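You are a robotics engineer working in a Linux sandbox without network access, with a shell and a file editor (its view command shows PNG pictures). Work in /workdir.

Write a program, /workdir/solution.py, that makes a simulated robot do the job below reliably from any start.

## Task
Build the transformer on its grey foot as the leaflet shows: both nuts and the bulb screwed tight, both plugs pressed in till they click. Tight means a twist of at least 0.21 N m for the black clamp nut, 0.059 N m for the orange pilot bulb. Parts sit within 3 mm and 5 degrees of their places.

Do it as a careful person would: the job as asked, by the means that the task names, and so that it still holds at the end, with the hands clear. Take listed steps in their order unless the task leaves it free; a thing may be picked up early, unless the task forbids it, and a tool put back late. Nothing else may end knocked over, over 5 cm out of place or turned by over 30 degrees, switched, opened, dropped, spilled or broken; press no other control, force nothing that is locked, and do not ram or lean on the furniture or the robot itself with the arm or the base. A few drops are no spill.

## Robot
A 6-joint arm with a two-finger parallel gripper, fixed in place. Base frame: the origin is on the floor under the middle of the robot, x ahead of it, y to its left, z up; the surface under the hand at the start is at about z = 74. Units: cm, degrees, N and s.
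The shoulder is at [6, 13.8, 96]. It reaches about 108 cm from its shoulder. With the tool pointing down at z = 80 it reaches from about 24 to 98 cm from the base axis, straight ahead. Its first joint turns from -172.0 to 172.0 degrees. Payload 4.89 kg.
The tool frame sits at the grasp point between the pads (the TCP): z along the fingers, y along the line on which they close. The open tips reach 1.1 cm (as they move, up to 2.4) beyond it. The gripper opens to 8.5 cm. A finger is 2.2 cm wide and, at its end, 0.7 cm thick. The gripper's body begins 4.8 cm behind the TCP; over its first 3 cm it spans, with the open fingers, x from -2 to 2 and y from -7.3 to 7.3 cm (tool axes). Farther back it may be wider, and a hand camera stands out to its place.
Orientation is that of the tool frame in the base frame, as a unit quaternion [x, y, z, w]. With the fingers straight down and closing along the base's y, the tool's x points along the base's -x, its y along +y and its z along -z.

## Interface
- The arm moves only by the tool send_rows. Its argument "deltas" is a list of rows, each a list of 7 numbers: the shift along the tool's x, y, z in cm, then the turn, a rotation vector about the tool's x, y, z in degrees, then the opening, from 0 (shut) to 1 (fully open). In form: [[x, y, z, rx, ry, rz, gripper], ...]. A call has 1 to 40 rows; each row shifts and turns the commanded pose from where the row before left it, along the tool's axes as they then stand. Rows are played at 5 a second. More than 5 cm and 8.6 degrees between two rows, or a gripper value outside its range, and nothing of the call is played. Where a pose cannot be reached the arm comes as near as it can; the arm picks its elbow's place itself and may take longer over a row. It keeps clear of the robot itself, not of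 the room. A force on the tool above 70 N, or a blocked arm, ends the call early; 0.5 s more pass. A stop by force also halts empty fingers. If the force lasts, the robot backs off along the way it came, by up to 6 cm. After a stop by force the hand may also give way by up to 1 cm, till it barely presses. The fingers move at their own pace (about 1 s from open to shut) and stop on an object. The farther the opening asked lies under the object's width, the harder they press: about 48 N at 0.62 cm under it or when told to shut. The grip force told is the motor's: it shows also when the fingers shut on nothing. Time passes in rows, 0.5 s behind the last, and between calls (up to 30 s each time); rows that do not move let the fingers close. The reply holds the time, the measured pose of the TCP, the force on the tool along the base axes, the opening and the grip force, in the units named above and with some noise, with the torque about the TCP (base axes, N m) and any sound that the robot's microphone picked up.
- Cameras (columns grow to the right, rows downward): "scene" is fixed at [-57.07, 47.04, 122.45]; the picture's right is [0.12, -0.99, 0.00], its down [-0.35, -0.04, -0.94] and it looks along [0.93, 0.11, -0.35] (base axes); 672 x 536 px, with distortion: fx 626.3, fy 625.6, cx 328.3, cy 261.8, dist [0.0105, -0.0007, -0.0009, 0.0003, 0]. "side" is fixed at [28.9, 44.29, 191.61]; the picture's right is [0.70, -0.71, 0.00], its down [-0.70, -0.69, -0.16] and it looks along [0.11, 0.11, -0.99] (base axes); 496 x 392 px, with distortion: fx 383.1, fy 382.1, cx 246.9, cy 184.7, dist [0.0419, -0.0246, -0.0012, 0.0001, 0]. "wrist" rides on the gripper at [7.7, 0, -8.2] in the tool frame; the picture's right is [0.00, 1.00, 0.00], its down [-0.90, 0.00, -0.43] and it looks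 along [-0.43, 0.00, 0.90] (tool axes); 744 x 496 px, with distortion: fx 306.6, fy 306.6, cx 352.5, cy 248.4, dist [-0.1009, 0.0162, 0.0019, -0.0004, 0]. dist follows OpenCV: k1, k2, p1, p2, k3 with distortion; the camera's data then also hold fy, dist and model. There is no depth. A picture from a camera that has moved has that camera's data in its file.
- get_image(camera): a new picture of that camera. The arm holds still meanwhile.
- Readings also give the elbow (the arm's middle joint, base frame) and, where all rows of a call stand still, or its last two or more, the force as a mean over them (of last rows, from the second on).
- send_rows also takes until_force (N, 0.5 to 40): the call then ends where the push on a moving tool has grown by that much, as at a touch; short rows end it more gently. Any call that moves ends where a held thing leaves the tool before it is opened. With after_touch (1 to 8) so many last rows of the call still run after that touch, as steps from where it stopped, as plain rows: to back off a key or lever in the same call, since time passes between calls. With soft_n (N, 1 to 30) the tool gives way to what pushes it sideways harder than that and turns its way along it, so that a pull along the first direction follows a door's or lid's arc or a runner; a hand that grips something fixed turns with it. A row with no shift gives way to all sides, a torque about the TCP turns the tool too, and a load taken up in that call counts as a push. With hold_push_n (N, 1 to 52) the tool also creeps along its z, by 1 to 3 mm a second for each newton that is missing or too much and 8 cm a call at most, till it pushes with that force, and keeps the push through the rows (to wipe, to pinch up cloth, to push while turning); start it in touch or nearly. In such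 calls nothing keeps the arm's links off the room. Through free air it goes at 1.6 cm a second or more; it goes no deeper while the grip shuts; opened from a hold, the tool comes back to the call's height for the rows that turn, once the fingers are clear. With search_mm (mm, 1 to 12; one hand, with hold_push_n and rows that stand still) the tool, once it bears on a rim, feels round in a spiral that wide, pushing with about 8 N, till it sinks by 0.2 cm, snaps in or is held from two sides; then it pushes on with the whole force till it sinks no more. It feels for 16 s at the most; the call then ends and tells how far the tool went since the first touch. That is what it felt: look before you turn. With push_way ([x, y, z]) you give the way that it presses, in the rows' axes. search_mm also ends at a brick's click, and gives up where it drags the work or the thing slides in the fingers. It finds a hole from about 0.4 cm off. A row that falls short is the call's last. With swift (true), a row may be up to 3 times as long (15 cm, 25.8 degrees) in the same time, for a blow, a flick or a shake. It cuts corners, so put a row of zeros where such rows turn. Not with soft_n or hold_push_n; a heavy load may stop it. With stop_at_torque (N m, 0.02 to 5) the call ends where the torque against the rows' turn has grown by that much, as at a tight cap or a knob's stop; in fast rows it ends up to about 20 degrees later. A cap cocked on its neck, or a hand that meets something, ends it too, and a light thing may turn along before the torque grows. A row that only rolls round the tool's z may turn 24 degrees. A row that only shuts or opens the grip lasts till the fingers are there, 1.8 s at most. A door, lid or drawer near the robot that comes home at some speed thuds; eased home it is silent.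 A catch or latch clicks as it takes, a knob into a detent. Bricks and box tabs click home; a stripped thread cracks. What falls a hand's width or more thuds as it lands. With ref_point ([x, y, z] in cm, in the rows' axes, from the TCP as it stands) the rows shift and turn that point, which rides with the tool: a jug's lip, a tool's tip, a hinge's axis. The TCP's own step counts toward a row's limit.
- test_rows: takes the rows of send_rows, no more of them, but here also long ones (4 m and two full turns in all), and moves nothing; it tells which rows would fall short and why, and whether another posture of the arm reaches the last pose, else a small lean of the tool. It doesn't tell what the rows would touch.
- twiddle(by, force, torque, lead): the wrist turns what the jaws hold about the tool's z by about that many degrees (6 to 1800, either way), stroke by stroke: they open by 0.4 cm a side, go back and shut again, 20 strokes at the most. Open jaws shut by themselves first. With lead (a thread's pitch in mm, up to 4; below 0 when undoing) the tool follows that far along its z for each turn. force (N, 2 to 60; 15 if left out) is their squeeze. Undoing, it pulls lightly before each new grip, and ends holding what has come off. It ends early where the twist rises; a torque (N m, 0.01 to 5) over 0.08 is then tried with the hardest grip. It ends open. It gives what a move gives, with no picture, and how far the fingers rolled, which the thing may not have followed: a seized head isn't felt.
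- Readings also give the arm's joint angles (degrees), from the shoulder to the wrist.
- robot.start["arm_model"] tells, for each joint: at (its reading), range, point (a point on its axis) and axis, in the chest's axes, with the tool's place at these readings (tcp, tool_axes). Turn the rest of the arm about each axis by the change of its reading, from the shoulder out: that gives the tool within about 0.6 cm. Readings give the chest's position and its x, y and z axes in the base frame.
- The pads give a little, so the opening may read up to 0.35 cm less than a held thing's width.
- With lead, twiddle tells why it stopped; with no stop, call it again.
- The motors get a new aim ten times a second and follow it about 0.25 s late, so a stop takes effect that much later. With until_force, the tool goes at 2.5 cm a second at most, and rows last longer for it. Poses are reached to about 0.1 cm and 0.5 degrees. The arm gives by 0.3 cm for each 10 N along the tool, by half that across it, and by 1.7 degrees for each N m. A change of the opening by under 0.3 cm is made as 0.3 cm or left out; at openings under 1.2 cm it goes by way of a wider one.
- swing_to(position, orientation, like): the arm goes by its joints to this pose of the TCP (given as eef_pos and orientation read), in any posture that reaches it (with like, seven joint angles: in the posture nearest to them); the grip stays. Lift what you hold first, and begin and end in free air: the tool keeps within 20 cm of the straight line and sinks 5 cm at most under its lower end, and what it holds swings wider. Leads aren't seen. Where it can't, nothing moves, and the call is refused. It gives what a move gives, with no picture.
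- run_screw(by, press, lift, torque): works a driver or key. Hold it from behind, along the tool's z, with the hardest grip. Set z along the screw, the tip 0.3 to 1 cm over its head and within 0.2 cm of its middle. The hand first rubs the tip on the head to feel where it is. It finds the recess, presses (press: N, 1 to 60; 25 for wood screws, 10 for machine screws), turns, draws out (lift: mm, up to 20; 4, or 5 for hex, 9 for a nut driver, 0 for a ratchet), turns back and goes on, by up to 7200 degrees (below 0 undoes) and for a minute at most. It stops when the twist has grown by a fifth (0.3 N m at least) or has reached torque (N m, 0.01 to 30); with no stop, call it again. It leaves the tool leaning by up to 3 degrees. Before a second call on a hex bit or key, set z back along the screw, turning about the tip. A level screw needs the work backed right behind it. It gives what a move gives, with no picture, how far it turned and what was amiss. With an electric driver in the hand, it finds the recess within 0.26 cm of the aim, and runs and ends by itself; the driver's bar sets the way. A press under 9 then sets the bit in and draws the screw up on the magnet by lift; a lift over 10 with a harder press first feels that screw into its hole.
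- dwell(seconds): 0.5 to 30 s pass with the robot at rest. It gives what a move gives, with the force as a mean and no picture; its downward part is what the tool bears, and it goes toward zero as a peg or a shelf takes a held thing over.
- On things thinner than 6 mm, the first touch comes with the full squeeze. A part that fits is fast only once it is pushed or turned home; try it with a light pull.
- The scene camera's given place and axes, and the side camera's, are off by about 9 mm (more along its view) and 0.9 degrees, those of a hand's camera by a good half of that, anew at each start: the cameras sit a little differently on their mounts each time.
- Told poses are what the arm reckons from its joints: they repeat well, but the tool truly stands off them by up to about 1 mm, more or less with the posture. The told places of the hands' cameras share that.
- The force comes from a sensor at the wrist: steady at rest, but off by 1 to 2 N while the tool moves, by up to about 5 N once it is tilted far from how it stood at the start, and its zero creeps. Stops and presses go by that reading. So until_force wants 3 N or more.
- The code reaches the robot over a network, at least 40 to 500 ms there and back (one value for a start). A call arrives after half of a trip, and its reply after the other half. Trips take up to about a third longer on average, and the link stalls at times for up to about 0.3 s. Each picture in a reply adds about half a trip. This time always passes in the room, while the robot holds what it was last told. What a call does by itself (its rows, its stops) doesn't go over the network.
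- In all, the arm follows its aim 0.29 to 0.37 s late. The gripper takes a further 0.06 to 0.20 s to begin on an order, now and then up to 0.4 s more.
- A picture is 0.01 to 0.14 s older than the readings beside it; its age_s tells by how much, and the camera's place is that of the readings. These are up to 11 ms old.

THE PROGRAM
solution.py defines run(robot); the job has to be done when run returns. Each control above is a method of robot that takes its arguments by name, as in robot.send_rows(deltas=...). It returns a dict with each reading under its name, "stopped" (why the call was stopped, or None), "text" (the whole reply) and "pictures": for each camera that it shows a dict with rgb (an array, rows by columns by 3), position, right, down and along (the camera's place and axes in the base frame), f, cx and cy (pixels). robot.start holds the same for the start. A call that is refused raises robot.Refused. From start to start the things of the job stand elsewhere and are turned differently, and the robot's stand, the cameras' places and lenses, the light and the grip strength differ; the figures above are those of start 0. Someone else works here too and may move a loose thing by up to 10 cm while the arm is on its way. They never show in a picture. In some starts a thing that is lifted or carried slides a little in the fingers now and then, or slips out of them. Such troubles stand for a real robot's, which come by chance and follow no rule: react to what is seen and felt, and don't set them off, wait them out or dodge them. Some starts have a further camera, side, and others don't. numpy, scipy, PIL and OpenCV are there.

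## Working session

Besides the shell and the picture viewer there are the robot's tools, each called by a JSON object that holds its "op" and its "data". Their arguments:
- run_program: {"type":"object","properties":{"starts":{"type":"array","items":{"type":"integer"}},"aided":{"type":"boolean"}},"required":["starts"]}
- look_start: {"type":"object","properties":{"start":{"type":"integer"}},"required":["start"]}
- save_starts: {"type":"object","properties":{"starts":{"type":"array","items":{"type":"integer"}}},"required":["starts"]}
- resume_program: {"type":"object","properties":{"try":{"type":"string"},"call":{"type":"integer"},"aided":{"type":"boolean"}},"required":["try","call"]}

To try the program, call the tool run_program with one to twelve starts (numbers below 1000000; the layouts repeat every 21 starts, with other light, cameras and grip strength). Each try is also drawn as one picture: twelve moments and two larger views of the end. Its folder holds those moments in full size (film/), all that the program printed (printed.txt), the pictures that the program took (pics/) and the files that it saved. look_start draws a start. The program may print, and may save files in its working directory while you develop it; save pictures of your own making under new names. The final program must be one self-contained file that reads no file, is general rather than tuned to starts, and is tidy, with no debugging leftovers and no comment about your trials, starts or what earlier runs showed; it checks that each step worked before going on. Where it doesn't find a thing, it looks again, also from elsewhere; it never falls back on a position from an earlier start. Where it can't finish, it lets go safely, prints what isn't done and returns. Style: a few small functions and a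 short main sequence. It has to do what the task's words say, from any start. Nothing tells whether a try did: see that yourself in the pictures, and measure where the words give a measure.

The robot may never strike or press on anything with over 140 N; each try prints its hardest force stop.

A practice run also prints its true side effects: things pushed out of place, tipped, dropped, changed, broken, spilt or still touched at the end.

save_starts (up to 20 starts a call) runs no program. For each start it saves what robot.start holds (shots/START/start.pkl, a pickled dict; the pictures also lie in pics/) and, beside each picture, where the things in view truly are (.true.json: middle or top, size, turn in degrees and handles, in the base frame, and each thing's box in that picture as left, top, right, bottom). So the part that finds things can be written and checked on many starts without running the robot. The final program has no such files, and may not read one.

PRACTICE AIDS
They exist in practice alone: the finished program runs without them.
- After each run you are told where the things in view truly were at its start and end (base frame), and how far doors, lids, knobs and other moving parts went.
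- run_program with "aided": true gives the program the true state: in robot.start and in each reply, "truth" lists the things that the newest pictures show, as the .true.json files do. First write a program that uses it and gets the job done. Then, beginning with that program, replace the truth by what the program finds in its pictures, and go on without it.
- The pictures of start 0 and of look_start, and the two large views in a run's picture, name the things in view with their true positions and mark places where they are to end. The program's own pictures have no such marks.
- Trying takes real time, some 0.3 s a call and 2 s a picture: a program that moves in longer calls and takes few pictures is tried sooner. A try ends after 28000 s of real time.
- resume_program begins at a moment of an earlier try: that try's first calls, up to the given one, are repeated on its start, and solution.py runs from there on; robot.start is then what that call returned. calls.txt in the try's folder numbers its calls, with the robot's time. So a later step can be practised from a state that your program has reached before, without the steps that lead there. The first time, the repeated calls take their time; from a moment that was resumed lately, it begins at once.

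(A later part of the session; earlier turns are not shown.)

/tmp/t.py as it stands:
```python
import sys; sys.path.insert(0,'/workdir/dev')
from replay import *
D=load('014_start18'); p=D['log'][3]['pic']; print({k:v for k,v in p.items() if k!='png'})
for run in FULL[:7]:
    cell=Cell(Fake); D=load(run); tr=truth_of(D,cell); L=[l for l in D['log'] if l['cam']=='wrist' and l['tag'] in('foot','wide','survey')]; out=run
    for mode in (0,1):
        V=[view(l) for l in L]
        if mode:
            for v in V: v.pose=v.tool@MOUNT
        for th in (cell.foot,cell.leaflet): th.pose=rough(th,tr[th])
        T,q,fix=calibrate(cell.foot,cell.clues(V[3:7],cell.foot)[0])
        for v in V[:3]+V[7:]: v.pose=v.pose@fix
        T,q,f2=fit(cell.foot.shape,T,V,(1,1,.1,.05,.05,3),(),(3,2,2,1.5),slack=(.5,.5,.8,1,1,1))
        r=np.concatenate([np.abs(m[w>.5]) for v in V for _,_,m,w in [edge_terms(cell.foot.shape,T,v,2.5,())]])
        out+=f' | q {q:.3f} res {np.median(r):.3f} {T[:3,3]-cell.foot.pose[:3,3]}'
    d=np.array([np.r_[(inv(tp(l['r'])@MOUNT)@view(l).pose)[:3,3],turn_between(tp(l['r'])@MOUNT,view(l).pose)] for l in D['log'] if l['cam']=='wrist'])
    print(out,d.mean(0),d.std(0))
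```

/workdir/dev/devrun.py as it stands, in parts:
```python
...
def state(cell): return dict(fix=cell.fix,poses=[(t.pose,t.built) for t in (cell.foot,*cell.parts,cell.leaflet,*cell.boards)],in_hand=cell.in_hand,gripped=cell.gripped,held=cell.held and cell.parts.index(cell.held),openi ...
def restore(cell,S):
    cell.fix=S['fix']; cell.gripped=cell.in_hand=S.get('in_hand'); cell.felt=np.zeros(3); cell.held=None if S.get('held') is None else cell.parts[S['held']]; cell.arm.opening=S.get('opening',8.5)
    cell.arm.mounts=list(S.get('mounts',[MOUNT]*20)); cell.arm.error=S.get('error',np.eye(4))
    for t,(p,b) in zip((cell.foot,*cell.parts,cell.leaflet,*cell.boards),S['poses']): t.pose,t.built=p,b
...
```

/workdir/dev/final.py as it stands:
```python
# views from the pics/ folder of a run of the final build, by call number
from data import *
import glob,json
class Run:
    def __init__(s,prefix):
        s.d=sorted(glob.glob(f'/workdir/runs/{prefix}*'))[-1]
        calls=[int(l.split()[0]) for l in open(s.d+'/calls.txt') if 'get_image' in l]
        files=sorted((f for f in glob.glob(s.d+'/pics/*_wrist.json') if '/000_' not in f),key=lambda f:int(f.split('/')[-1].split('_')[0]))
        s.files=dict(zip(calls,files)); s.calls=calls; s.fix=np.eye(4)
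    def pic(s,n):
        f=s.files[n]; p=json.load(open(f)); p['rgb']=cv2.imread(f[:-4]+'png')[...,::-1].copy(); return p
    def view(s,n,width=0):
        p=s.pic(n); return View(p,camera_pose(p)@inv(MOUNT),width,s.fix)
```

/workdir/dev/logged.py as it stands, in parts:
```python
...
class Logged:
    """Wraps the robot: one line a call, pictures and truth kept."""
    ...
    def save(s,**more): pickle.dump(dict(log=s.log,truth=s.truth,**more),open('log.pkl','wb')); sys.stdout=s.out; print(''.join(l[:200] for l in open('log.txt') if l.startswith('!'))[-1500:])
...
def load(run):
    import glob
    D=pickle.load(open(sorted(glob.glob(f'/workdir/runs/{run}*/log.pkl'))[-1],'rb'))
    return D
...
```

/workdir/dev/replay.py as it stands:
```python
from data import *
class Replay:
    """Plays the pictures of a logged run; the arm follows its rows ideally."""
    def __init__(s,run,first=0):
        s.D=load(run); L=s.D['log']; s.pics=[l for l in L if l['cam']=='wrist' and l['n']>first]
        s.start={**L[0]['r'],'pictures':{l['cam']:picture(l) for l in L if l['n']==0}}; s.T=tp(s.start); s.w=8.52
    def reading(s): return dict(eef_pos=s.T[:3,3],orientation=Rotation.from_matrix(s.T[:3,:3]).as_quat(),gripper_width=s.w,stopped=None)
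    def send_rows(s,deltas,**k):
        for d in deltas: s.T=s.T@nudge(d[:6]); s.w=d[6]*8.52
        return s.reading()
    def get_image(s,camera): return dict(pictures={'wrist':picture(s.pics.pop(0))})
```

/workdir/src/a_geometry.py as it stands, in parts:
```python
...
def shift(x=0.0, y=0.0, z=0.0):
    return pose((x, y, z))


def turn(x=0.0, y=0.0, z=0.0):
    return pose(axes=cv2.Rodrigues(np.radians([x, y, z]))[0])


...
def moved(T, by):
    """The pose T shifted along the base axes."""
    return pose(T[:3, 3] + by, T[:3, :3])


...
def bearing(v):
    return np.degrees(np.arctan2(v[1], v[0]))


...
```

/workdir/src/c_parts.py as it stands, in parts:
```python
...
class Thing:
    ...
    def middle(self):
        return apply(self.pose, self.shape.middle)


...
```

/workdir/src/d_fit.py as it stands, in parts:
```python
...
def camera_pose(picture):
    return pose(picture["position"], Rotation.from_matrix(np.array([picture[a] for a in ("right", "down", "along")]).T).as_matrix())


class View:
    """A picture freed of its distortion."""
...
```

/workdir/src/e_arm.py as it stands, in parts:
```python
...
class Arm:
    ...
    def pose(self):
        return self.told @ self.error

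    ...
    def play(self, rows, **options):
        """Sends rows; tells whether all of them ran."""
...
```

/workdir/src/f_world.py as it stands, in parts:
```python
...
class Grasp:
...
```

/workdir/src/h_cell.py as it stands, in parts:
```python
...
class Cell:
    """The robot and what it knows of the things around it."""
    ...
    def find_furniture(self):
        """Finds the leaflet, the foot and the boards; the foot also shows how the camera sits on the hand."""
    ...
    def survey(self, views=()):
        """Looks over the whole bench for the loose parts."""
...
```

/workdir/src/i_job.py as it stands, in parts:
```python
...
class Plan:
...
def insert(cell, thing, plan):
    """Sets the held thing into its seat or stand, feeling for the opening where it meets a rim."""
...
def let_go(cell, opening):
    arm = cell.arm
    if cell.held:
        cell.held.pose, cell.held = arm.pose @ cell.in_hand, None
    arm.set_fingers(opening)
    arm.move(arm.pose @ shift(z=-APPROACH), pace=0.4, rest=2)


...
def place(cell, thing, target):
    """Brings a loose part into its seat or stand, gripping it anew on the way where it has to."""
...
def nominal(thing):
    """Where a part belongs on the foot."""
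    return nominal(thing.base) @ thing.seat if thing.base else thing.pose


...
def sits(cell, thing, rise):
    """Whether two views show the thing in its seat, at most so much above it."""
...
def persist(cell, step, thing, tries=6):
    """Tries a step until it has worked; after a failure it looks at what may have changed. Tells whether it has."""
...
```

```bash
cd /workdir/dev && cat > rebuild.py <<'E'
# rebuild.py RUN : state after the survey of a final-build run, from its pictures -> v/RUN.pkl
from final import *
from devrun import state
R=Run(sys.argv[1]); cell=Cell(Fake); it=iter(R.calls); cell.travel=lambda T:None
def look():
    p=R.pic(next(it)); return View(p,camera_pose(p)@inv(MOUNT),OPEN,cell.fix)
cell.look=look; cell.look_at=lambda *a,**k:look()
p=json.load(open(R.d+'/pics/000_scene.json')); p['rgb']=cv2.imread(R.d+'/pics/000_scene.png')[...,::-1].copy()
class Rb: start={'pictures':{'scene':p}}
cell.arm.robot=Rb
cell.survey(cell.find_furniture()); print(*(f'{p.name} {p.middle.round(1) if p.pose is not None else None};' for p in (cell.foot,*cell.parts)))
pickle.dump(state(cell),open(f'/workdir/v/{sys.argv[1]}.pkl','wb'))
E
OMP_NUM_THREADS=1 python rebuild.py 035_start675216 | cut -c1-120; OMP_NUM_THREADS=1 python rebuild.py 035_start438777 | cut -c1-120
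cat > exp1.py <<'E'
import sys,traceback; sys.path.insert(0,'/workdir/dev')
from logged import *
from devrun import *
import i_job
def run(robot):
    robot=Logged(robot); cell=Cell(robot); arm=cell.arm
    restore(cell,pickle.load(open('/workdir/v/035_start675216.pkl','rb')))
    try:
        arm.opening=1.52; arm.play([[0]*6]*2); cell.look()
        for p in cell.parts[:-1]: p.pose,p.built=nominal(p),True
        bulb=cell.held=cell.parts[-1]; T=shift(39.2,62.35,86.3-1.785)@turn(z=bearing(arm.pose[:3,1]))
        cell.gripped=cell.in_hand=inv(arm.pose)@T
        plan=Plan(Grasp(inv(cell.in_hand),1.8,3.4,0),T,pose(nominal(bulb)[:3,3],T[:3,:3]),bulb.base,[])
        feel=i_job.feel_held
        def wrong(cell,rim):
            feel(cell,rim); d=cell.arm.pose[2,:3]*0.42; cell.felt=cell.felt+d; cell.in_hand=moved(cell.in_hand,d)
        i_job.feel_held=wrong
        insert(cell,bulb,plan); let_go(cell,2.6); i_job.feel_held=feel
        print('== mount'); persist(cell,mount,bulb,2)
        print('== place again'); place(cell,bulb,bulb.base); print(sits(cell,bulb,0))
    except Exception: traceback.print_exc(file=sys.stdout)
    robot.save()
E
```

```text
foot [36.9 57.6 81.4]; core [10.1 42.5 78.9]; blue coil [ 8.5 82.9 76.6]; red coil [57.5 55.3 77.5]; yoke [15.9 66.4 75.
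foot [37.  57.7 81.4]; core [10.1 42.7 78.8]; blue coil [ 8.5 83.1 76.6]; red coil [57.5 55.4 77.5]; yoke [16.  66.6 75.
```

{"op": "resume_program", "data": {"try": "runs/035_start675216", "call": 544}}

```text
start 675216: the program crashed; ended at 1466 s after 0 calls; force stops 0; side effects: trafo bulb is still touched; picture: runs/038_start675216/film.png
truly, at the start (base frame, cm): transformer foot middle [37.0, 57.7, 81.3], turned 111.0 degrees; iron core middle [10.2, 42.6, 78.8], turned -21.0 degrees; blue coil middle [8.5, 83.0, 76.6], turned -48.0 degrees; red coil middle [57.5, 55.4, 77.5], turned -117.0 degrees; iron yoke middle [16.0, 66.5, 75.9], turned -78.0 degrees; rubber saddle middle [18.9, 58.4, 75.2], turned -69.0 degrees; clamp bar middle [3.1, 68.9, 76.2], turned 18.0 degrees; black clamp nut middle [65.0, 64.7, 75.7], turned 102.0 degrees; black clamp nut middle [83.0, 49.7, 75.7], turned -10.0 degrees; yellow link plug middle [60.5, 39.4, 75.0], turned 8.0 degrees; white bulb holder middle [74.8, 77.0, 74.9], turned 126.0 degrees; orange pilot bulb middle [76.3, 51.1, 75.8], turned -75.0 degrees; left transformer parts board middle [6.9, 57.5, 74.8], turned 18.0 degrees; transformer leaflet middle [38.0, 83.1, 87.3], turned 0.0 degrees
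truly, at the end (base frame, cm): transformer foot middle [36.9, 57.7, 81.3], turned 111.0 degrees; iron core middle [36.0, 57.3, 79.7], turned -69.0 degrees; blue coil middle [39.1, 54.8, 80.4], turned 111.0 degrees; red coil middle [36.5, 61.3, 80.4], turned 110.0 degrees; iron yoke middle [36.0, 57.4, 84.6], turned -69.0 degrees; rubber saddle middle [36.0, 57.4, 85.5], turned -69.0 degrees; clamp bar middle [36.0, 57.3, 86.7], turned 111.0 degrees; black clamp nut middle [33.0, 65.0, 88.0], turned 169.0 degrees; black clamp nut middle [38.9, 49.7, 88.0], turned 57.0 degrees; yellow link plug middle [41.9, 55.9, 79.8], turned -69.0 degrees; white bulb holder middle [39.4, 62.3, 80.3], turned -70.0 degrees; orange pilot bulb middle [39.2, 62.3, 86.0], turned -129.0 degrees; transformer leaflet middle [38.0, 83.1, 87.3], turned 0.0 degrees; right transformer parts board middle [69.5, 57.9, 75.2], turned 9.0 degrees; left transformer parts board middle [6.8, 57.5, 74.8], turned 18.0 degrees
Traceback (most recent call last):
  File "solution.py", line 2, in <module>
    from exp1 import run
  File "/workdir/dev/exp1.py", line 3, in <module>
    from devrun import *
  File "/workdir/dev/devrun.py", line 3, in <module>
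    from i_job import *
  File "/workdir/src/i_job.py", line 10, in <module>
    class Plan:
    ^^^^^^^^^^^
  File "/workdir/src/i_job.py", line 14, in Plan
    base: Thing             # what the thing is set into; None for the bare bench
          ^^^^^
NameError: name 'Thing' is not defined. Did you mean: 'ring'?
```

```bash
cd /workdir; grep -v "^  #" $(ls -d runs/*start675216 | tail -1)/log.txt | cut -c1-160 | head -40
```

```text
grep: runs/038_start675216/log.txt: No such file or directory
```

```bash
cd /workdir && python -c "import sys; sys.path.insert(0,'dev'); import exp1" ; cat solution.py; ls dev src; head -5 src/*.py
```

```text
import sys; sys.path.insert(0,'/workdir/dev')
from exp1 import run
dev:
__pycache__
b_board.py
b_foot.py
b_parts.py
bundle.py
calib.py
cfg.py
close.pkl
collect.py
colours.py
d_fit.py
data.py
devrun.py
dims.py
ed.py
exp.py
exp1.py
final.py
firsts.pkl
fl.py
found.pkl
kin.py
leaf.py
lg.sh
logged.py
look.py
m1.py
m2.pkl
m2.py
m3.pkl
m3.py
m4.pkl
m4.py
m5.py
m6.py
m7.py
measure.py
mkworlds.py
old_f_world_drag.py.txt
plantest.py
rebuild.py
replay.py
show.py
show2.py
show_close.py
show_found.py
sim.py
simple.py
sum.py
t.py
t1.py
t2.py
t_big.py
t_cal.py
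t_close.py
t_drag.py
t_held.py
t_parts.py
t_votes.py
t_wall.py
why.py
why2.py
world.py
worlds.pkl

src:
__pycache__
a_geometry.py
b_shapes.py
c_parts.py
d_fit.py
e_arm.py
f_world.py
g_find.py
h_cell.py
header.txt
i_job.py
==> src/a_geometry.py <==
import bisect
import heapq
import itertools
from contextlib import suppress
from dataclasses import dataclass

==> src/b_shapes.py <==
from a_geometry import *

# ---------------------------------------------------------------- shapes: unions of convex solids



==> src/c_parts.py <==
from b_shapes import *

# ---------------------------------------------------------------- the kit

X, Y = np.eye(3)[:2]

==> src/d_fit.py <==
from c_parts import *

# ---------------------------------------------------------------- pictures, and poses fitted to their edges

MOUNT = shift(7.7, 0, -8.2) @ turn(y=-25.5) @ turn(z=90)

==> src/e_arm.py <==
from d_fit import *

# ---------------------------------------------------------------- the arm

SHOULDER = np.array([6.0, 0.0, 96.0])

==> src/f_world.py <==
from e_arm import *

# ---------------------------------------------------------------- free space and plans

WALLS = [block((-150, 150), (12, 30), (0, 120)), block((64.5, 90), (-120, 30), (0, 120)),

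==> src/g_find.py <==
from f_world import *

# ---------------------------------------------------------------- finding things in pictures

# Brightness, warmth and purple tint, all as logarithms against the bench: (middle, spread).

==> src/h_cell.py <==
from g_find import *

# ---------------------------------------------------------------- moving and looking

CLEAREST = ["blue coil", "red coil", "plug", "bulb", "saddle", "nut", "bar", "holder", "core", "yoke"]

==> src/i_job.py <==
from h_cell import *

# ---------------------------------------------------------------- the steps of the job

STILL = [[0] * 6]Traceback (most recent call last):
  File "<string>", line 1, in <module>
    import sys; sys.path.insert(0,'dev'); import exp1
                                          ^^^^^^^^^^^
  File "/workdir/dev/exp1.py", line 3, in <module>
    from devrun import *
  File "/workdir/dev/devrun.py", line 3, in <module>
    from i_job import *
  File "/workdir/src/i_job.py", line 10, in <module>
    class Plan:
    ^^^^^^^^^^^
    ...<4 lines>...
        way: list               # to the start
        ^^^^^^^^^
  File "/workdir/src/i_job.py", line 14, in Plan
    base: Thing             # what the thing is set into; None for the bare bench
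          ^^^^^
NameError: name 'Thing' is not defined. Did you mean: 'ring'?
```

```bash
cd /workdir && cat dev/exp1.py; cat dev/devrun.py; cat build.py; cat dev/cfg.py
```

```text
import sys,traceback; sys.path.insert(0,'/workdir/dev')
from logged import *
from devrun import *
import i_job
def run(robot):
    robot=Logged(robot); cell=Cell(robot); arm=cell.arm
    restore(cell,pickle.load(open('/workdir/v/035_start675216.pkl','rb')))
    try:
        arm.opening=1.52; arm.play([[0]*6]*2); cell.look()
        for p in cell.parts[:-1]: p.pose,p.built=nominal(p),True
        bulb=cell.held=cell.parts[-1]; T=shift(39.2,62.35,86.3-1.785)@turn(z=bearing(arm.pose[:3,1]))
        cell.gripped=cell.in_hand=inv(arm.pose)@T
        plan=Plan(Grasp(inv(cell.in_hand),1.8,3.4,0),T,pose(nominal(bulb)[:3,3],T[:3,:3]),bulb.base,[])
        feel=i_job.feel_held
        def wrong(cell,rim):
            feel(cell,rim); d=cell.arm.pose[2,:3]*0.42; cell.felt=cell.felt+d; cell.in_hand=moved(cell.in_hand,d)
        i_job.feel_held=wrong
        insert(cell,bulb,plan); let_go(cell,2.6); i_job.feel_held=feel
        print('== mount'); persist(cell,mount,bulb,2)
        print('== place again'); place(cell,bulb,bulb.base); print(sits(cell,bulb,0))
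    except Exception: traceback.print_exc(file=sys.stdout)
    robot.save()
import sys,traceback; sys.path.insert(0,'/workdir/dev')
from logged import *
from i_job import *
def state(cell): return dict(fix=cell.fix,poses=[(t.pose,t.built) for t in (cell.foot,*cell.parts,cell.leaflet,*cell.boards)],in_hand=cell.in_hand,gripped=cell.gripped,held=cell.held and cell.parts.index(cell.held),opening=cell.arm.opening,mounts=cell.arm.mounts[:20],error=cell.arm.error)
def restore(cell,S):
    cell.fix=S['fix']; cell.gripped=cell.in_hand=S.get('in_hand'); cell.felt=np.zeros(3); cell.held=None if S.get('held') is None else cell.parts[S['held']]; cell.arm.opening=S.get('opening',8.5)
    cell.arm.mounts=list(S.get('mounts',[MOUNT]*20)); cell.arm.error=S.get('error',np.eye(4))
    for t,(p,b) in zip((cell.foot,*cell.parts,cell.leaflet,*cell.boards),S['poses']): t.pose,t.built=p,b
def run(robot):
    import cfg
    robot=Logged(robot); cell=Cell(robot); states={}; t0=time.time()
    robot.state=lambda:state(cell)
    def mark(name): robot.tag=name; states[robot.n]=state(cell); print('==',name,robot.n,'t=%.0f'%(time.time()-t0))
    try:
        if robot.start['clock']>1:
            restore(cell,load(cfg.RESUME[0])['states'][cfg.RESUME[1]]); robot.n=cfg.RESUME[1]
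        else: cell.survey(cell.find_furniture()); print('found',*(f'{p.name} {apply(p.pose,p.shape.middle).round(1) if p.pose is not None else None};' for p in (cell.foot,*cell.parts,cell.leaflet,*cell.boards)))
        cfg.job(cell,mark)
        mark('end')
    except Exception as e: traceback.print_exc(file=sys.stdout); print('!',repr(e))
    robot.save(states=states)
# build.py final|dev : writes solution.py
import sys,glob,re
if sys.argv[1]=='dev':
    open('/workdir/solution.py','w').write("import sys; sys.path.insert(0,'/workdir/dev')\nfrom devrun import run\n"); sys.exit()
out=open('/workdir/src/header.txt').read()
for f in sorted(glob.glob('/workdir/src/?_*.py')):
    s=re.sub(r'^from [a-i]_\w+ import \*\n','\n',open(f).read())
    out+=s
out=''.join(l for l in out.splitlines(True) if not l.rstrip().endswith('# dbg')).replace('"! Trouble','"Trouble')
open('/workdir/solution.py','w').write(out)
from i_job import *
import i_job
RESUME=('024_start4',379)
QUICK=False   # nuts are set on but not screwed
def job(cell,mark):
    if not cell.parts[0].built or not raised(cell.parts[-1]):
        mark('park')
        persist(cell,park,cell.parts[-1],tries=2)
    for p in cell.parts:
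        if p.built: continue
        mark(p.name)
        if not persist(cell,set_nut if QUICK and p.name=='nut' else mount,p,tries=4): print('! GAVE UP',p.name); break
def set_nut(cell,p):
    if not sits(cell,p,p.rise):
        place(cell,p,p.base)
        if not sits(cell,p,p.rise): raise Trouble('nut does not sit')
    p.built=True
```

```bash
cd /workdir && ls -la src v/final_035.py; wc -l src/*.py v/final_035.py; grep -n "class Thing" src/*.py v/final_035.py; cat dev/t.py; cat dev/ed.py
```

```text
-rw-r--r-- 1 agent agent 87715 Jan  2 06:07 v/final_035.py

src:
total 120
drwxr-xr-x 3 agent agent  4096 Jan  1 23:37 .
drwxr-xr-x 9 agent agent  4096 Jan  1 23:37 ..
drwxr-xr-x 2 agent agent  4096 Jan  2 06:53 __pycache__
-rw-r--r-- 1 agent agent  2024 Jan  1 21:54 a_geometry.py
-rw-r--r-- 1 agent agent  7804 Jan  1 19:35 b_shapes.py
-rw-r--r-- 1 agent agent  6504 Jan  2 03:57 c_parts.py
-rw-r--r-- 1 agent agent  7140 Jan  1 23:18 d_fit.py
-rw-r--r-- 1 agent agent  5844 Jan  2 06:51 e_arm.py
-rw-r--r-- 1 agent agent 12895 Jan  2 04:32 f_world.py
-rw-r--r-- 1 agent agent 14771 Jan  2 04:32 g_find.py
-rw-r--r-- 1 agent agent 13153 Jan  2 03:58 h_cell.py
-rw-r--r-- 1 agent agent   272 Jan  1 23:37 header.txt
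-rw-r--r-- 1 agent agent 19901 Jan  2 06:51 i_job.py
    87 src/a_geometry.py
   152 src/b_shapes.py
   106 src/c_parts.py
   134 src/d_fit.py
   122 src/e_arm.py
   234 src/f_world.py
   241 src/g_find.py
   248 src/h_cell.py
   410 src/i_job.py
  1701 v/final_035.py
  3435 total
src/c_parts.py:11:class Thing:
v/final_035.py:255:class Thing:
from ed import *
sub(E,"        self.error, self.mounts = np.eye(4), []\n","        self.error, self.mounts, self.idle_force = np.eye(4), [], 0\n")
sub(E,"""        self.error = self.mounts[-1] @ inv(np.mean(self.mounts[:20], axis=0))
""","""        self.error = self.mounts[-1] @ inv(np.mean(self.mounts[:20], axis=0))
        self.idle_force = self.reading["ft_force"][2]       # pictures are taken in free air
""")
sub(I,"def feel_held(cell, rim, sideways):","def feel_held(cell, rim):")
sub(I,"[moved(rim, side * 0.65 * sideways) for side in (-1, 1)]","[rim @ shift(y=-0.6), rim @ shift(y=0.6)]")
sub(I,"feel_held(cell, tool(thing.entry), base.pose[:3, 1])","feel_held(cell, tool(thing.entry))")
sub(I,'''def take(cell, thing, grasp):
    """Grips the thing before the hand and lifts it."""''','''def grip(cell, thing, grasp):
    """Grips the thing before the hand."""''')
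sub(I,'''    if not arm.move(moved(arm.pose, UP * (2.5 + thing.entry * raised(thing))), pace=0.3, until_force=16):
        cell.held = None
        raise Trouble(f"the {thing.name} does not come along")
''','''

def caught(cell):
    """Whether a light pull shows that the held thing is fast in its seat. A harder one would pull the rest apart."""
    arm, thing, start = cell.arm, cell.held, cell.arm.pose
    if not thing.rise or gap(start @ cell.in_hand, nominal(thing))[0] > 2:
        return False
    for _ in range(20):
        arm.go(moved(arm.pose, 0.06 * UP), rest=2)
        pull = arm.idle_force - arm.reading["ft_force"][2]
        if pull > 2 or gap(arm.pose, start)[0] > 0.4:
            break
    print("   pull", round(pull, 1), _)  # dbg
    return pull > 2


def lift(cell):
    arm, thing = cell.arm, cell.held
    if not arm.move(moved(arm.pose, UP * (2.5 + thing.entry * raised(thing))), pace=0.3, until_force=16):
        cell.held = None
        raise Trouble(f"the {thing.name} does not come along")
''')
sub(I,"        if -0.4 - rise < height() < 0.3:\n","        if -0.4 - rise < height() < 0.3 or thing.torque and caught(cell):\n")
sub(I,"""        take(cell, thing, plan.grasp)
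""","""        grip(cell, thing, plan.grasp)
        if caught(cell):
            return let_go(cell, plan.grasp.width + LOOSE)
        lift(cell)
""")
sub('dev/sum.py',"        elif l.startswith('   twist')","        elif l.startswith('   pull'): out+=f' PULL{w[1]}'\n        elif l.startswith('   twist')")
def sub(path, a, b):
    path='/workdir/'+path; s=open(path).read(); assert s.count(a)==1,(path,a,s.count(a)); open(path,'w').write(s.replace(a,b))
def between(path,a,b,new):
    path='/workdir/'+path; s=open(path).read(); i=s.index(a); j=s.index(b,i) if b else len(s); open(path,'w').write(s[:i]+new+s[j:])
A,B,C,D,E,F,G,H,I=('src/'+n+'.py' for n in 'a_geometry b_shapes c_parts d_fit e_arm f_world g_find h_cell i_job'.split())
```

```bash
cd /workdir && ls -la dev/d_fit.py dev/logged.py dev/data.py; head -c 600 dev/d_fit.py; echo; echo ---; head -12 dev/logged.py; echo ---; head -8 dev/data.py
```

```text
-rw-r--r-- 1 agent agent 1582 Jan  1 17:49 dev/d_fit.py
-rw-r--r-- 1 agent agent 1770 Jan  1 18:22 dev/data.py
-rw-r--r-- 1 agent agent 2997 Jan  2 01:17 dev/logged.py
from b_shapes import *
MOUNT = shift(7.7, 0, -8.2) @ turn(y=-25.5) @ turn(z=90)
class View:
    """A picture freed of its distortion."""
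    def __init__(self, picture, width=None):
        self.told = pose(picture["position"], Rotation.from_matrix(np.array([picture[a] for a in ("right", "down", "along")]).T).as_matrix())
        lens = np.array([[picture["f"], 0, picture["cx"]], [0, picture.get("fy", picture["f"]), picture["cy"]], [0, 0, 1]])
        rows, columns = picture["rgb"].shape[:2]
        self.f, self.centre = picture["f"], np.array([picture["cx"] + 40, picture["cy"] + 20])
        
---
import sys,pickle,time; sys.path.insert(0,'/workdir/src')
import numpy as np, cv2
np.set_printoptions(precision=2,suppress=True,linewidth=220)
USUAL=('stopped','text','clock','eef_pos','orientation','ft_force','torque','gripper_width','grip_force','joint angles','elbow',"joints allow a turn about the tool's z of",'chest position','chest axes','truth','pictures','mean force','stops so far')
def q3(r):
    from e_arm import joints_for,pose,Rotation
    return joints_for(pose(r['eef_pos'],Rotation.from_quat(r['orientation']).as_matrix()))[2]
class Logged:
    """Wraps the robot: one line a call, pictures and truth kept."""
    def __init__(s,robot):
        s.robot=robot; s.start=robot.start; s.Refused=robot.Refused; s.n=0; s.log=[]; s.tag=''; s.truth={}; s.last=robot.start
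        s.note(robot.start); s.out=sys.stdout; sys.stdout=open('log.txt','w',buffering=1)
---
import sys; sys.path.insert(0,'/workdir/dev')
from logged import *
from h_cell import *
from world import NAMES,rough
from show import sheet,gam,crop
FULL=['007_start1','007_start17',*[f'008_start{s}' for s in(3,5,9,11,13,16,18)]]
PART=[f'008_start{s}' for s in(2,4,12,19,20)]
def load(run): return pickle.load(open(f'/workdir/runs/{run}/log.pkl','rb'))
```

```bash
cd /workdir && mv dev/d_fit.py dev/old_d_fit.py.txt && rm -f dev/__pycache__/d_fit* && python -c "import sys; sys.path.insert(0,'dev'); import exp1; print('ok')" ; cat src/i_job.py
```

```text
ok
from h_cell import *

# ---------------------------------------------------------------- the steps of the job

STILL = [[0] * 6]
LOOSE = 0.8     # how much wider than a thing the fingers open to let it go


@dataclass
class Plan:
    grasp: Grasp
    start: np.ndarray
    goal: np.ndarray
    base: Thing             # what the thing is set into; None for the bare bench
    way: list               # to the start


def choose(cell, thing, target):
    """The best plan that the arm can carry out: straight into the target, or else to where the thing can be gripped anew."""
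    obstacles, board = cell.obstacles(thing), cell.boards[1]
    seats = [target.pose @ thing.seat] if target is thing.base else []
    stands = [board.pose @ T for T in thing.stands if not raised(thing)]
    spot = free_spot(obstacles, cell.leaflet.pose, thing.pose[:3, 3], thing.failures)
    for base, choices in ((target, plans(thing, [thing.pose], seats, thing.lean, obstacles)),
                          (board, plans(thing, [thing.pose], stands, MOST_LEAN, obstacles)),
                          (None, detours(thing, spot, seats + stands, obstacles)), (None, fetches(thing, spot, obstacles))):
        for grasp, start, goal in itertools.islice(choices, 10):
            way = cell.way_to(start @ grasp.pose @ shift(z=-APPROACH), grasp.opening)
            if way:
                return Plan(grasp, start, goal, base, way)
    thing.missed = ()
    raise Trouble(f"there is no way to take the {thing.name}")


def aim_ahead(cell, bulb, view, plan):
    """Moves the plan to where the moving bulb will be when the fingers get there; tells whether it holds there."""
    if not cell.watch(bulb, view, 6) or bulb.pose[:3, 2] @ plan.start[:3, 2] < 0.97:
        return False
    bulb.pose = moved(plan.start, bulb.middle - apply(plan.start, bulb.shape.middle))
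    print("take rolling", np.array(gap(plan.start, bulb.pose)), "lean", slant(-(plan.start @ plan.grasp.pose)[:3, 2]).round(), plan.grasp.opening, plan.base and plan.base.name)  # dbg
    return room_for(np.array([bulb.pose @ plan.grasp.pose]), hand_points(plan.grasp.opening), cell.obstacles(bulb))[0] > -0.2


def approach(cell, thing, views, plan):
    """Brings the open hand before a thing; tells whether the thing still shows there."""
    cell.arm.set_fingers(plan.grasp.opening)
    cell.arm.go(*plan.way, rest=2)
    thing.pose, view = plan.start, cell.look()
    if thing.moving:
        return aim_ahead(cell, thing, view, plan)
    share = cell.refit(thing, [*views, view]), cell.refit(thing, [view], np.full(6, 1e-3))
    g = plan.grasp; print("take", thing.name, "shift", np.array(gap(plan.start, thing.pose)), np.array(share), "lean", slant(-(plan.start @ g.pose)[:3, 2]).round(), "grasp", g.pose[:3, 3], g.pose[:3, 1], g.pose[:3, 2], round(g.opening, 1), plan.base and plan.base.name)  # dbg
    return share[1] > 0.45 * share[0]


def grip(cell, thing, grasp):
    """Grips the thing before the hand."""
    arm, tool = cell.arm, settled(thing) @ grasp.pose
    tool = tool @ turn(y=turn_between(tool, arm.pose)[1])
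    thing.missed += (tool[:3, 3],)
    arm.go(tool @ shift(z=-3), rest=2)
    arm.move(tool, until_force=8, rest=2)
    if gap(arm.pose, tool)[0] > 0.3:
        raise Trouble(f"the hand does not get at the {thing.name}")
    off = inv(settled(thing) @ grasp.pose) @ arm.pose
    arm.set_fingers(max(grasp.width - thing.squeeze, 0))
    if not arm.grips() or abs(arm.width - grasp.width + 0.1) > 0.35:
        raise Trouble(f"the fingers missed the {thing.name}")
    cell.held, cell.felt, thing.missed, thing.moving = thing, np.zeros(3), (), False
    cell.gripped = cell.in_hand = inv(grasp.pose @ shift(off[0, 3], 0, off[2, 3]) @ turn(y=turn_between(np.eye(4), off)[1]))


def caught(cell):
    """Whether a light pull shows that the held thing is fast in its seat. A harder one would pull the rest apart."""
    arm, thing, start = cell.arm, cell.held, cell.arm.pose
    if not thing.rise or gap(start @ cell.in_hand, nominal(thing))[0] > 2:
        return False
    for _ in range(20):
        arm.go(moved(arm.pose, 0.06 * UP), rest=2)
        pull = arm.idle_force - arm.reading["ft_force"][2]
        if pull > 2 or gap(arm.pose, start)[0] > 0.4:
            break
    print("   pull", round(pull, 1), _)  # dbg
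    return pull > 2


def lift(cell):
    arm, thing = cell.arm, cell.held
    if not arm.move(moved(arm.pose, UP * (2.5 + thing.entry * raised(thing))), pace=0.3, until_force=16):
        cell.held = None
        raise Trouble(f"the {thing.name} does not come along")


def sight_held(cell, view):
    """Measures how the held thing sits in the fingers; tells whether it seems to have slid."""
    thing, tool, blockers, slid = cell.held, view.tool, cell.obstacles()[1:], False
    T, share = best_fit(thing.shape, [tool @ cell.gripped], [view], (0.02, 0.02, 0.02, 0.2, 0.3, 0.2), blockers, tool[:3, :3])
    if share < 0.65:
        middle, spread = shift(*apply(cell.gripped, thing.shape.middle)), (0.1, 0.02, 0.1, 0.2, 1.5, 0.2)
        slides = [shift(x, 0, z) @ turn(y=angle) for x in (0, -0.5, 0.5) for z in (0, -0.4, 0.5, 1) for angle in (0, -20, -8, 8, 20)]
        if thing.entry < 1:     # nothing guides it into its seat, and it shows too little to tell more than how far it has sunk
            slides, spread = [shift(z=z) for z in np.arange(0, 1.2, 0.2)], (0.005, 0.02, 0.1, 0.2, 0.05, 0.2)
        wide = best_fit(thing.shape, [tool @ middle @ slide @ inv(middle) @ cell.gripped for slide in slides], [view], spread, blockers, tool[:3, :3])
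        print("   slid?", round(share, 2), round(wide[1], 2))  # dbg
        if wide[1] > share + 0.15:
            (T, share), slid = wide, True
            cell.gripped, cell.felt = inv(tool) @ T, np.zeros(3)
    print("   held", (inv(tool) @ T)[:3, 3] + cell.felt - cell.in_hand[:3, 3], turn_between(np.eye(4), inv(tool) @ T @ inv(cell.in_hand)), round(share, 2))  # dbg
    if share < 0.35 or not cell.arm.grips():
        raise Trouble(f"the {thing.name} has slipped in the fingers")
    cell.in_hand = moved(inv(tool) @ T, cell.felt)
    return slid


def feel_held(cell, rim):
    """One view hardly tells how far along the line of sight the held thing is; a touch on the rim beside its seat does."""
    arm, thing = cell.arm, cell.held
    tools = np.array([rim @ shift(y=-0.6), rim @ shift(y=0.6)])
    tool = tools[room_for(tools, hand_points(round(arm.width, 1)), cell.obstacles()).argmax()]
    arm.go(moved(tool, 1.3 * UP), pace=0.3, rest=2)
    if arm.move(moved(tool, -UP), pace=0.025, until_force=4, rest=0) or not arm.grips():
        raise Trouble(f"the {thing.name} does not touch where it should")
    sight, up = unit(apply(cell.in_hand, thing.shape.middle) - MOUNT[:3, 3]), arm.pose[2, :3]
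    way = 16 * (sight @ up) * sight + up
    step = way / (way @ up) * (tool[2, 3] - arm.pose[2, 3])
    print("   felt", step)  # dbg
    cell.felt, cell.in_hand = cell.felt + step, moved(cell.in_hand, step)
    arm.go(moved(arm.pose, 0.8 * UP), pace=0.3, rest=0)


def sight_base(cell, base, view):
    """Measures where the thing under the held one stands: a board slides easily, and a coil turns a little round its leg."""
    blockers, spread = cell.obstacles(base)[1:] + [(cell.held.shape, view.tool @ cell.in_hand)], (0.02, 0.02, 0.01, 0.05, 0.05, 0.5)
    B, share = best_fit(base.shape, [base.pose], [view], spread, blockers)
    if share < 0.6:
        if base in cell.boards:
            wide = best_fit(base.shape, around(base.pose, 1), [view], (1, 1, 0.01, 0.05, 0.05, 2), blockers, reaches=(14, 9, 6, 4, 3, 2, 1.5))
        else:
            wide = best_fit(base.shape, [base.pose @ turn(z=angle) for angle in (0, -2, 2, -4, 4)], [view], spread, blockers)
        B, share = wide if wide[1] > share + 0.1 else (B, share)
    print("      base", B[:3, 3] - base.pose[:3, 3], turn_between(base.pose, B), round(share, 2))  # dbg
    base.pose = B


def push_down(arm, rows, force=12, **options):
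    arm.play(rows, hold_push_n=force, push_way=(-arm.pose[2, :3]).tolist(), **options)


def insert(cell, thing, plan):
    """Sets the held thing into its seat or stand, feeling for the opening where it meets a rim."""
    arm, base = cell.arm, plan.base
    on_base, rise = inv(base.pose) @ plan.goal, thing.rise * (base is thing.base)

    def tool(height):
        return moved(base.pose @ on_base, height * UP) @ inv(cell.in_hand)

    def height():
        return (arm.pose @ cell.in_hand)[2, 3] - (base.pose @ on_base)[2, 3] - rise

    cell.travel(tool(thing.entry + 2))
    for attempt in range(3):
        for above in (0.8, 0.4):
            view = cell.look()
            slid = sight_held(cell, view)
            if base is not cell.foot:       # the foot is known better than one view tells
                sight_base(cell, base, view)
            if room_for(np.array([tool(rise), tool(thing.entry)]), hand_points(plan.grasp.width + LOOSE), cell.obstacles()).min() < -0.6:
                raise Trouble(f"the {thing.name} sits awry in the fingers")
            if slid and thing.entry > 1 or thing.name == "bulb" and above > 0.5:
                feel_held(cell, tool(thing.entry))
            arm.go(tool(thing.entry + above), pace=0.3, rest=2)
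        if arm.move(tool(rise - 0.7), pace=0.05, until_force=7, rest=0) or not arm.grips():
            raise Trouble(f"the {thing.name} does not meet the {base.name}")
        print("down to", height().round(2))  # dbg
        if height() > 0.2 and thing.entry > 1:
            push_down(arm, STILL * 3, search_mm=3 + attempt)
            print("searched to", height().round(2))  # dbg
        if 0.25 < height() < thing.entry - rise - 0.2:
            tip = apply(inv(arm.pose), apply(base.pose @ on_base, (0, 0, 0)) + UP * (height() + rise + thing.shape.corners[:, 2].min()))
            push_down(arm, [[0, 0, 0, 0, way, 0] for way in [1] * 4 + [-1] * 8 + [1] * 4], ref_point=tip.tolist())
            print("rocked to", height().round(2))  # dbg
        if -0.4 - rise < height() < 0.3 or thing.torque and caught(cell):
            return
        arm.go(moved(arm.pose, UP * (thing.entry + 2 + attempt - rise - height())), pace=0.2, rest=2)
    raise Trouble(f"the {thing.name} does not go in")


def let_go(cell, opening):
    arm = cell.arm
    if cell.held:
        cell.held.pose, cell.held = arm.pose @ cell.in_hand, None
    arm.set_fingers(opening)
    arm.move(arm.pose @ shift(z=-APPROACH), pace=0.4, rest=2)


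def put_down(cell, goal):
    """Lays the held thing on the bench, where it first comes to rest between the loosened fingers."""
    arm, tool, width = cell.arm, goal @ inv(cell.in_hand), cell.arm.width
    cell.travel(moved(tool, 2.5 * UP))
    arm.move(moved(tool, -UP), pace=0.08, until_force=5, rest=0)
    arm.set_fingers(width + 0.3)
    arm.call("dwell", seconds=4)
    let_go(cell, width + LOOSE)


def place(cell, thing, target):
    """Brings a loose part into its seat or stand, gripping it anew on the way where it has to."""
    doubted = np.eye(4)
    for _ in range(8):
        views = cell.locate(thing)
        plan = choose(cell, thing, target)
        if not approach(cell, thing, views, plan) and gap(doubted, plan.start)[0] > 0.5:
            doubted = plan.start
            continue
        grip(cell, thing, plan.grasp)
        if caught(cell):
            return let_go(cell, plan.grasp.width + LOOSE)
        lift(cell)
        if plan.base:
            insert(cell, thing, plan)
            let_go(cell, plan.grasp.width + LOOSE)
        else:
            put_down(cell, plan.goal)
        if plan.base is target:
            return
    raise Trouble(f"the {thing.name} can't be gripped so that it goes in")


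def stand_over(cell, thing, tips, opening, rolls=(0, 90, 180, 270)):
    """Brings the upright hand over a thing's axis; gives the tool's pose with the finger tips at that height on it."""
    arm, top = cell.arm, apply(thing.pose, (0, 0, tips)) + UP * (1.1 + 0.94 * finger_drop(opening))
    tools = np.array([pose(top) @ turn(z=bearing(thing.pose[:3, 0]) + roll) @ turn(y=180) for roll in rolls])
    tools = tools[np.argsort(np.abs(joints_for(tools)[:, 5]) / 180 - room_for(tools, hand_points(opening), cell.obstacles(thing)).clip(-9, 0.5) * 4)]
    arm.set_fingers(opening)
    cell.travel(tools[0] @ shift(z=-4))
    cell.look()
    arm.go(tools[0] @ shift(z=-2), rest=2)
    return tools[0]


def press(cell, plug):
    """Presses a plug with the shut finger tips, ever harder, till it clicks. The arm's give turns depth into force."""
    arm, tool = cell.arm, stand_over(cell, plug, plug.shape.corners[:, 2].max(), 0)
    arm.move(tool @ shift(z=0.5), pace=0.1, until_force=5, rest=0)
    touch = arm.pose
    for depth in (1.5, 1.9, 2.3):
        arm.move(touch @ shift(z=depth), touch, pace=0.04)
        if "snap" in str(arm.reading.get("heard")):
            break
    arm.go(touch @ shift(z=-APPROACH), pace=0.4, rest=2)


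def tighten(arm, thing, width):
    """Turns on in small steps until the wrist measures well over the twist asked for; gives the twist."""
    arm.set_fingers(arm.width)
    zero, twist = arm.reading["torque"][2], 0
    arm.set_fingers(max(width - 1.5 * thing.squeeze, 0))
    for _ in range(24):
        if twist > 1.35 * thing.torque + 0.015 or not arm.play([[0, 0, 0, 0, 0, 1.5], *STILL]):
            break
        twist = max(twist, arm.reading["torque"][2] - zero)
    print("   twist", round(twist, 3), _)  # dbg
    return twist


def screw(cell, thing):
    """Turns a nut or the bulb down until it is tight."""
    arm, width = cell.arm, thing.grips[0][2]
    arm.go(stand_over(cell, thing, thing.pinch, width + 1.2), until_force=8, rest=2)
    for _ in range(6):
        if arm.call("twiddle", by=1080, force=20, torque=1.35 * thing.torque, lead=1.2)["stopped"]:
            break
    twist = tighten(arm, thing, width)
    let_go(cell, width + 1.2)
    if twist < 1.2 * thing.torque:
        raise Trouble(f"the {thing.name} did not come tight")


def nominal(thing):
    """Where a part belongs on the foot."""
    return nominal(thing.base) @ thing.seat if thing.base else thing.pose


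def astray(thing):
    return thing.middle - apply(nominal(thing), thing.shape.middle)


def sits(cell, thing, rise):
    """Whether two views show the thing in its seat, at most so much above it."""
    if thing.pose is None or np.linalg.norm(astray(thing)) > 2:
        return False
    seat, views = nominal(thing), [cell.look()]
    views.append(cell.look_at(apply(seat, thing.shape.middle), 17 + thing.shape.radius, views, thing))
    guesses, fits = [thing.pose, *(moved(thing.pose, height * UP - astray(thing)) for height in {0, thing.rise})], []
    for thing.pose in guesses:
        fits.append((cell.refit(thing, views, (0.2, 0.2, 0.2, 2, 2, 3)), thing.pose))
    print("   fits", [round(f[0], 2) for f in fits])  # dbg
    share, thing.pose = max(fits, key=lambda found: found[0])
    thing.pose = min((thing.pose @ twin for twin in thing.twins), key=lambda T: gap(T, seat)[1])
    off, angle = astray(thing), slant(thing.pose[:3, 2]) / 2 if thing.torque else gap(thing.pose, seat)[1]
    print("sits", thing.name, off @ seat[:3, :3], turn_between(seat, thing.pose), round(share, 2))  # dbg
    return share > 0.58 and np.hypot(*off[:2]) < thing.play + 0.02 * thing.failures and off[2] < rise + 0.22 and angle < 4.3 + 4 * rise


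def straighten(cell, thing):
    """Shuts the fingers on a part just where it belongs. That shifts it there, along with a coil that has play round its leg."""
    (middle, closing, width), link = thing.grips[0], thing
    while link.base.base:
        link.pose, link = nominal(link), link.base
    tool = stand_over(cell, thing, middle[2] - 0.2, width + 1.4, (90, 270) if closing[0] else (0, 180))
    cell.arm.go(tool, until_force=8, rest=2)
    cell.arm.set_fingers(width - 0.3)
    let_go(cell, width + LOOSE)


def mount(cell, thing):
    """One step of the leaflet."""
    if not sits(cell, thing, thing.rise):
        place(cell, thing, thing.base)
        if not sits(cell, thing, thing.rise):
            raise Trouble(f"the {thing.name} does not sit in its place")
    if thing.rise:
        (screw if thing.torque else press)(cell, thing)
        if not sits(cell, thing, 0):
            raise Trouble(f"the {thing.name} is not home")
    if (thing.stands or thing.entry < 1) and abs(astray(thing) @ thing.pose[:3, :3] @ thing.grips[0][1]) > 0.15:
        straighten(cell, thing)
        if not sits(cell, thing, 0):
            raise Trouble(f"the {thing.name} is not home")
    thing.built = True


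def draw_back(cell, rise):
    """Lifts the hand out of a tight place, and then on to where it has more room."""
    arm = cell.arm
    arm.move(moved(arm.pose, rise * UP), pace=0.2, until_force=25)
    inward = bearing(SHOULDER - arm.pose[:3, 3])
    tools = np.array([moved(arm.pose, up * UP + pull * heading(inward + way))
                      for up in (0, 4) for pull in (0, 4) for way in (0, -60, 60)])
    arm.move(tools[room_for(tools, cell.points(), cell.obstacles()).argmax()], pace=0.2, until_force=10)


def set_aside(cell):
    """Lays the held thing on a bare place, however it sits in the fingers."""
    arm, thing, obstacles = cell.arm, cell.held, cell.obstacles()
    draw_back(cell, thing.entry + 2)
    grasp, spot = Grasp(inv(cell.in_hand), round(arm.width, 1), 0, 0), free_spot(obstacles, cell.leaflet.pose, arm.pose[:3, 3])
    places = np.array([resting(thing, up, spot, yaw) @ twin for up in thing.rests for yaw in range(0, 360, 30) for twin in thing.twins])
    for _, i in holds(grasp, places, MOST_LEAN):
        if room_for(places[[i]] @ grasp.pose, hand_points(grasp.width), obstacles)[0] > 0:
            return put_down(cell, places[i])
    tool = pose(spot + 12 * UP) @ turn(z=bearing(spot - SHOULDER)) @ turn(y=180)
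    put_down(cell, moved(tool, UP * (BENCH - lowest(tool[None], cell.points())[0])) @ cell.in_hand)


def recover(cell):
    """Empties the hand and draws it back after a step has failed."""
    arm, thing = cell.arm, cell.held
    if thing and arm.grips():
        try:
            return set_aside(cell)
        except Trouble:
            arm.move(moved(arm.pose, UP * (BENCH - arm.pose[2, 3])), pace=0.1, until_force=6, rest=0)
    if thing and not arm.grips():
        cell.held, thing.pose = None, resting(thing, thing.rests[0], np.r_[arm.pose[:2, 3], BENCH], 0)
    let_go(cell, min(arm.width + 1.2 * arm.grips(), OPEN))
    draw_back(cell, 1)


def park(cell, bulb):
    """Stands the bulb in its stand, where it can't roll away."""
    if not raised(bulb):
        place(cell, bulb, cell.boards[1])
    cell.locate(bulb)
    if not raised(bulb):
        raise Trouble("the bulb is not in its stand")


def persist(cell, step, thing, tries=6):
    """Tries a step until it has worked; after a failure it looks at what may have changed. Tells whether it has."""
    for thing.failures in range(tries):
        try:
            if thing.failures:
                cell.follow(cell.foot)
                if thing.stands:
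                    cell.follow(cell.boards[1])
            if thing.failures in (2, 4):
                cell.survey()
            step(cell, thing)
            return True
        except Trouble as trouble:
            print(f"! Trouble: {trouble}.")
            recover(cell)
    return False


def run(robot):
    cell = Cell(robot)
    home = cell.arm.pose
    try:
        cell.survey(cell.find_furniture())
        persist(cell, park, cell.parts[-1], tries=3)
        all(persist(cell, mount, thing) for thing in cell.parts)
        cell.travel(home)
    except Exception as error:
        print(f"Stopped: {error}.")
        with suppress(Trouble):
            recover(cell)
    missing = [part.name for part in cell.parts if not part.built]
    print(f"Not mounted: {', '.join(missing)}." if missing else "The transformer is built.")
```

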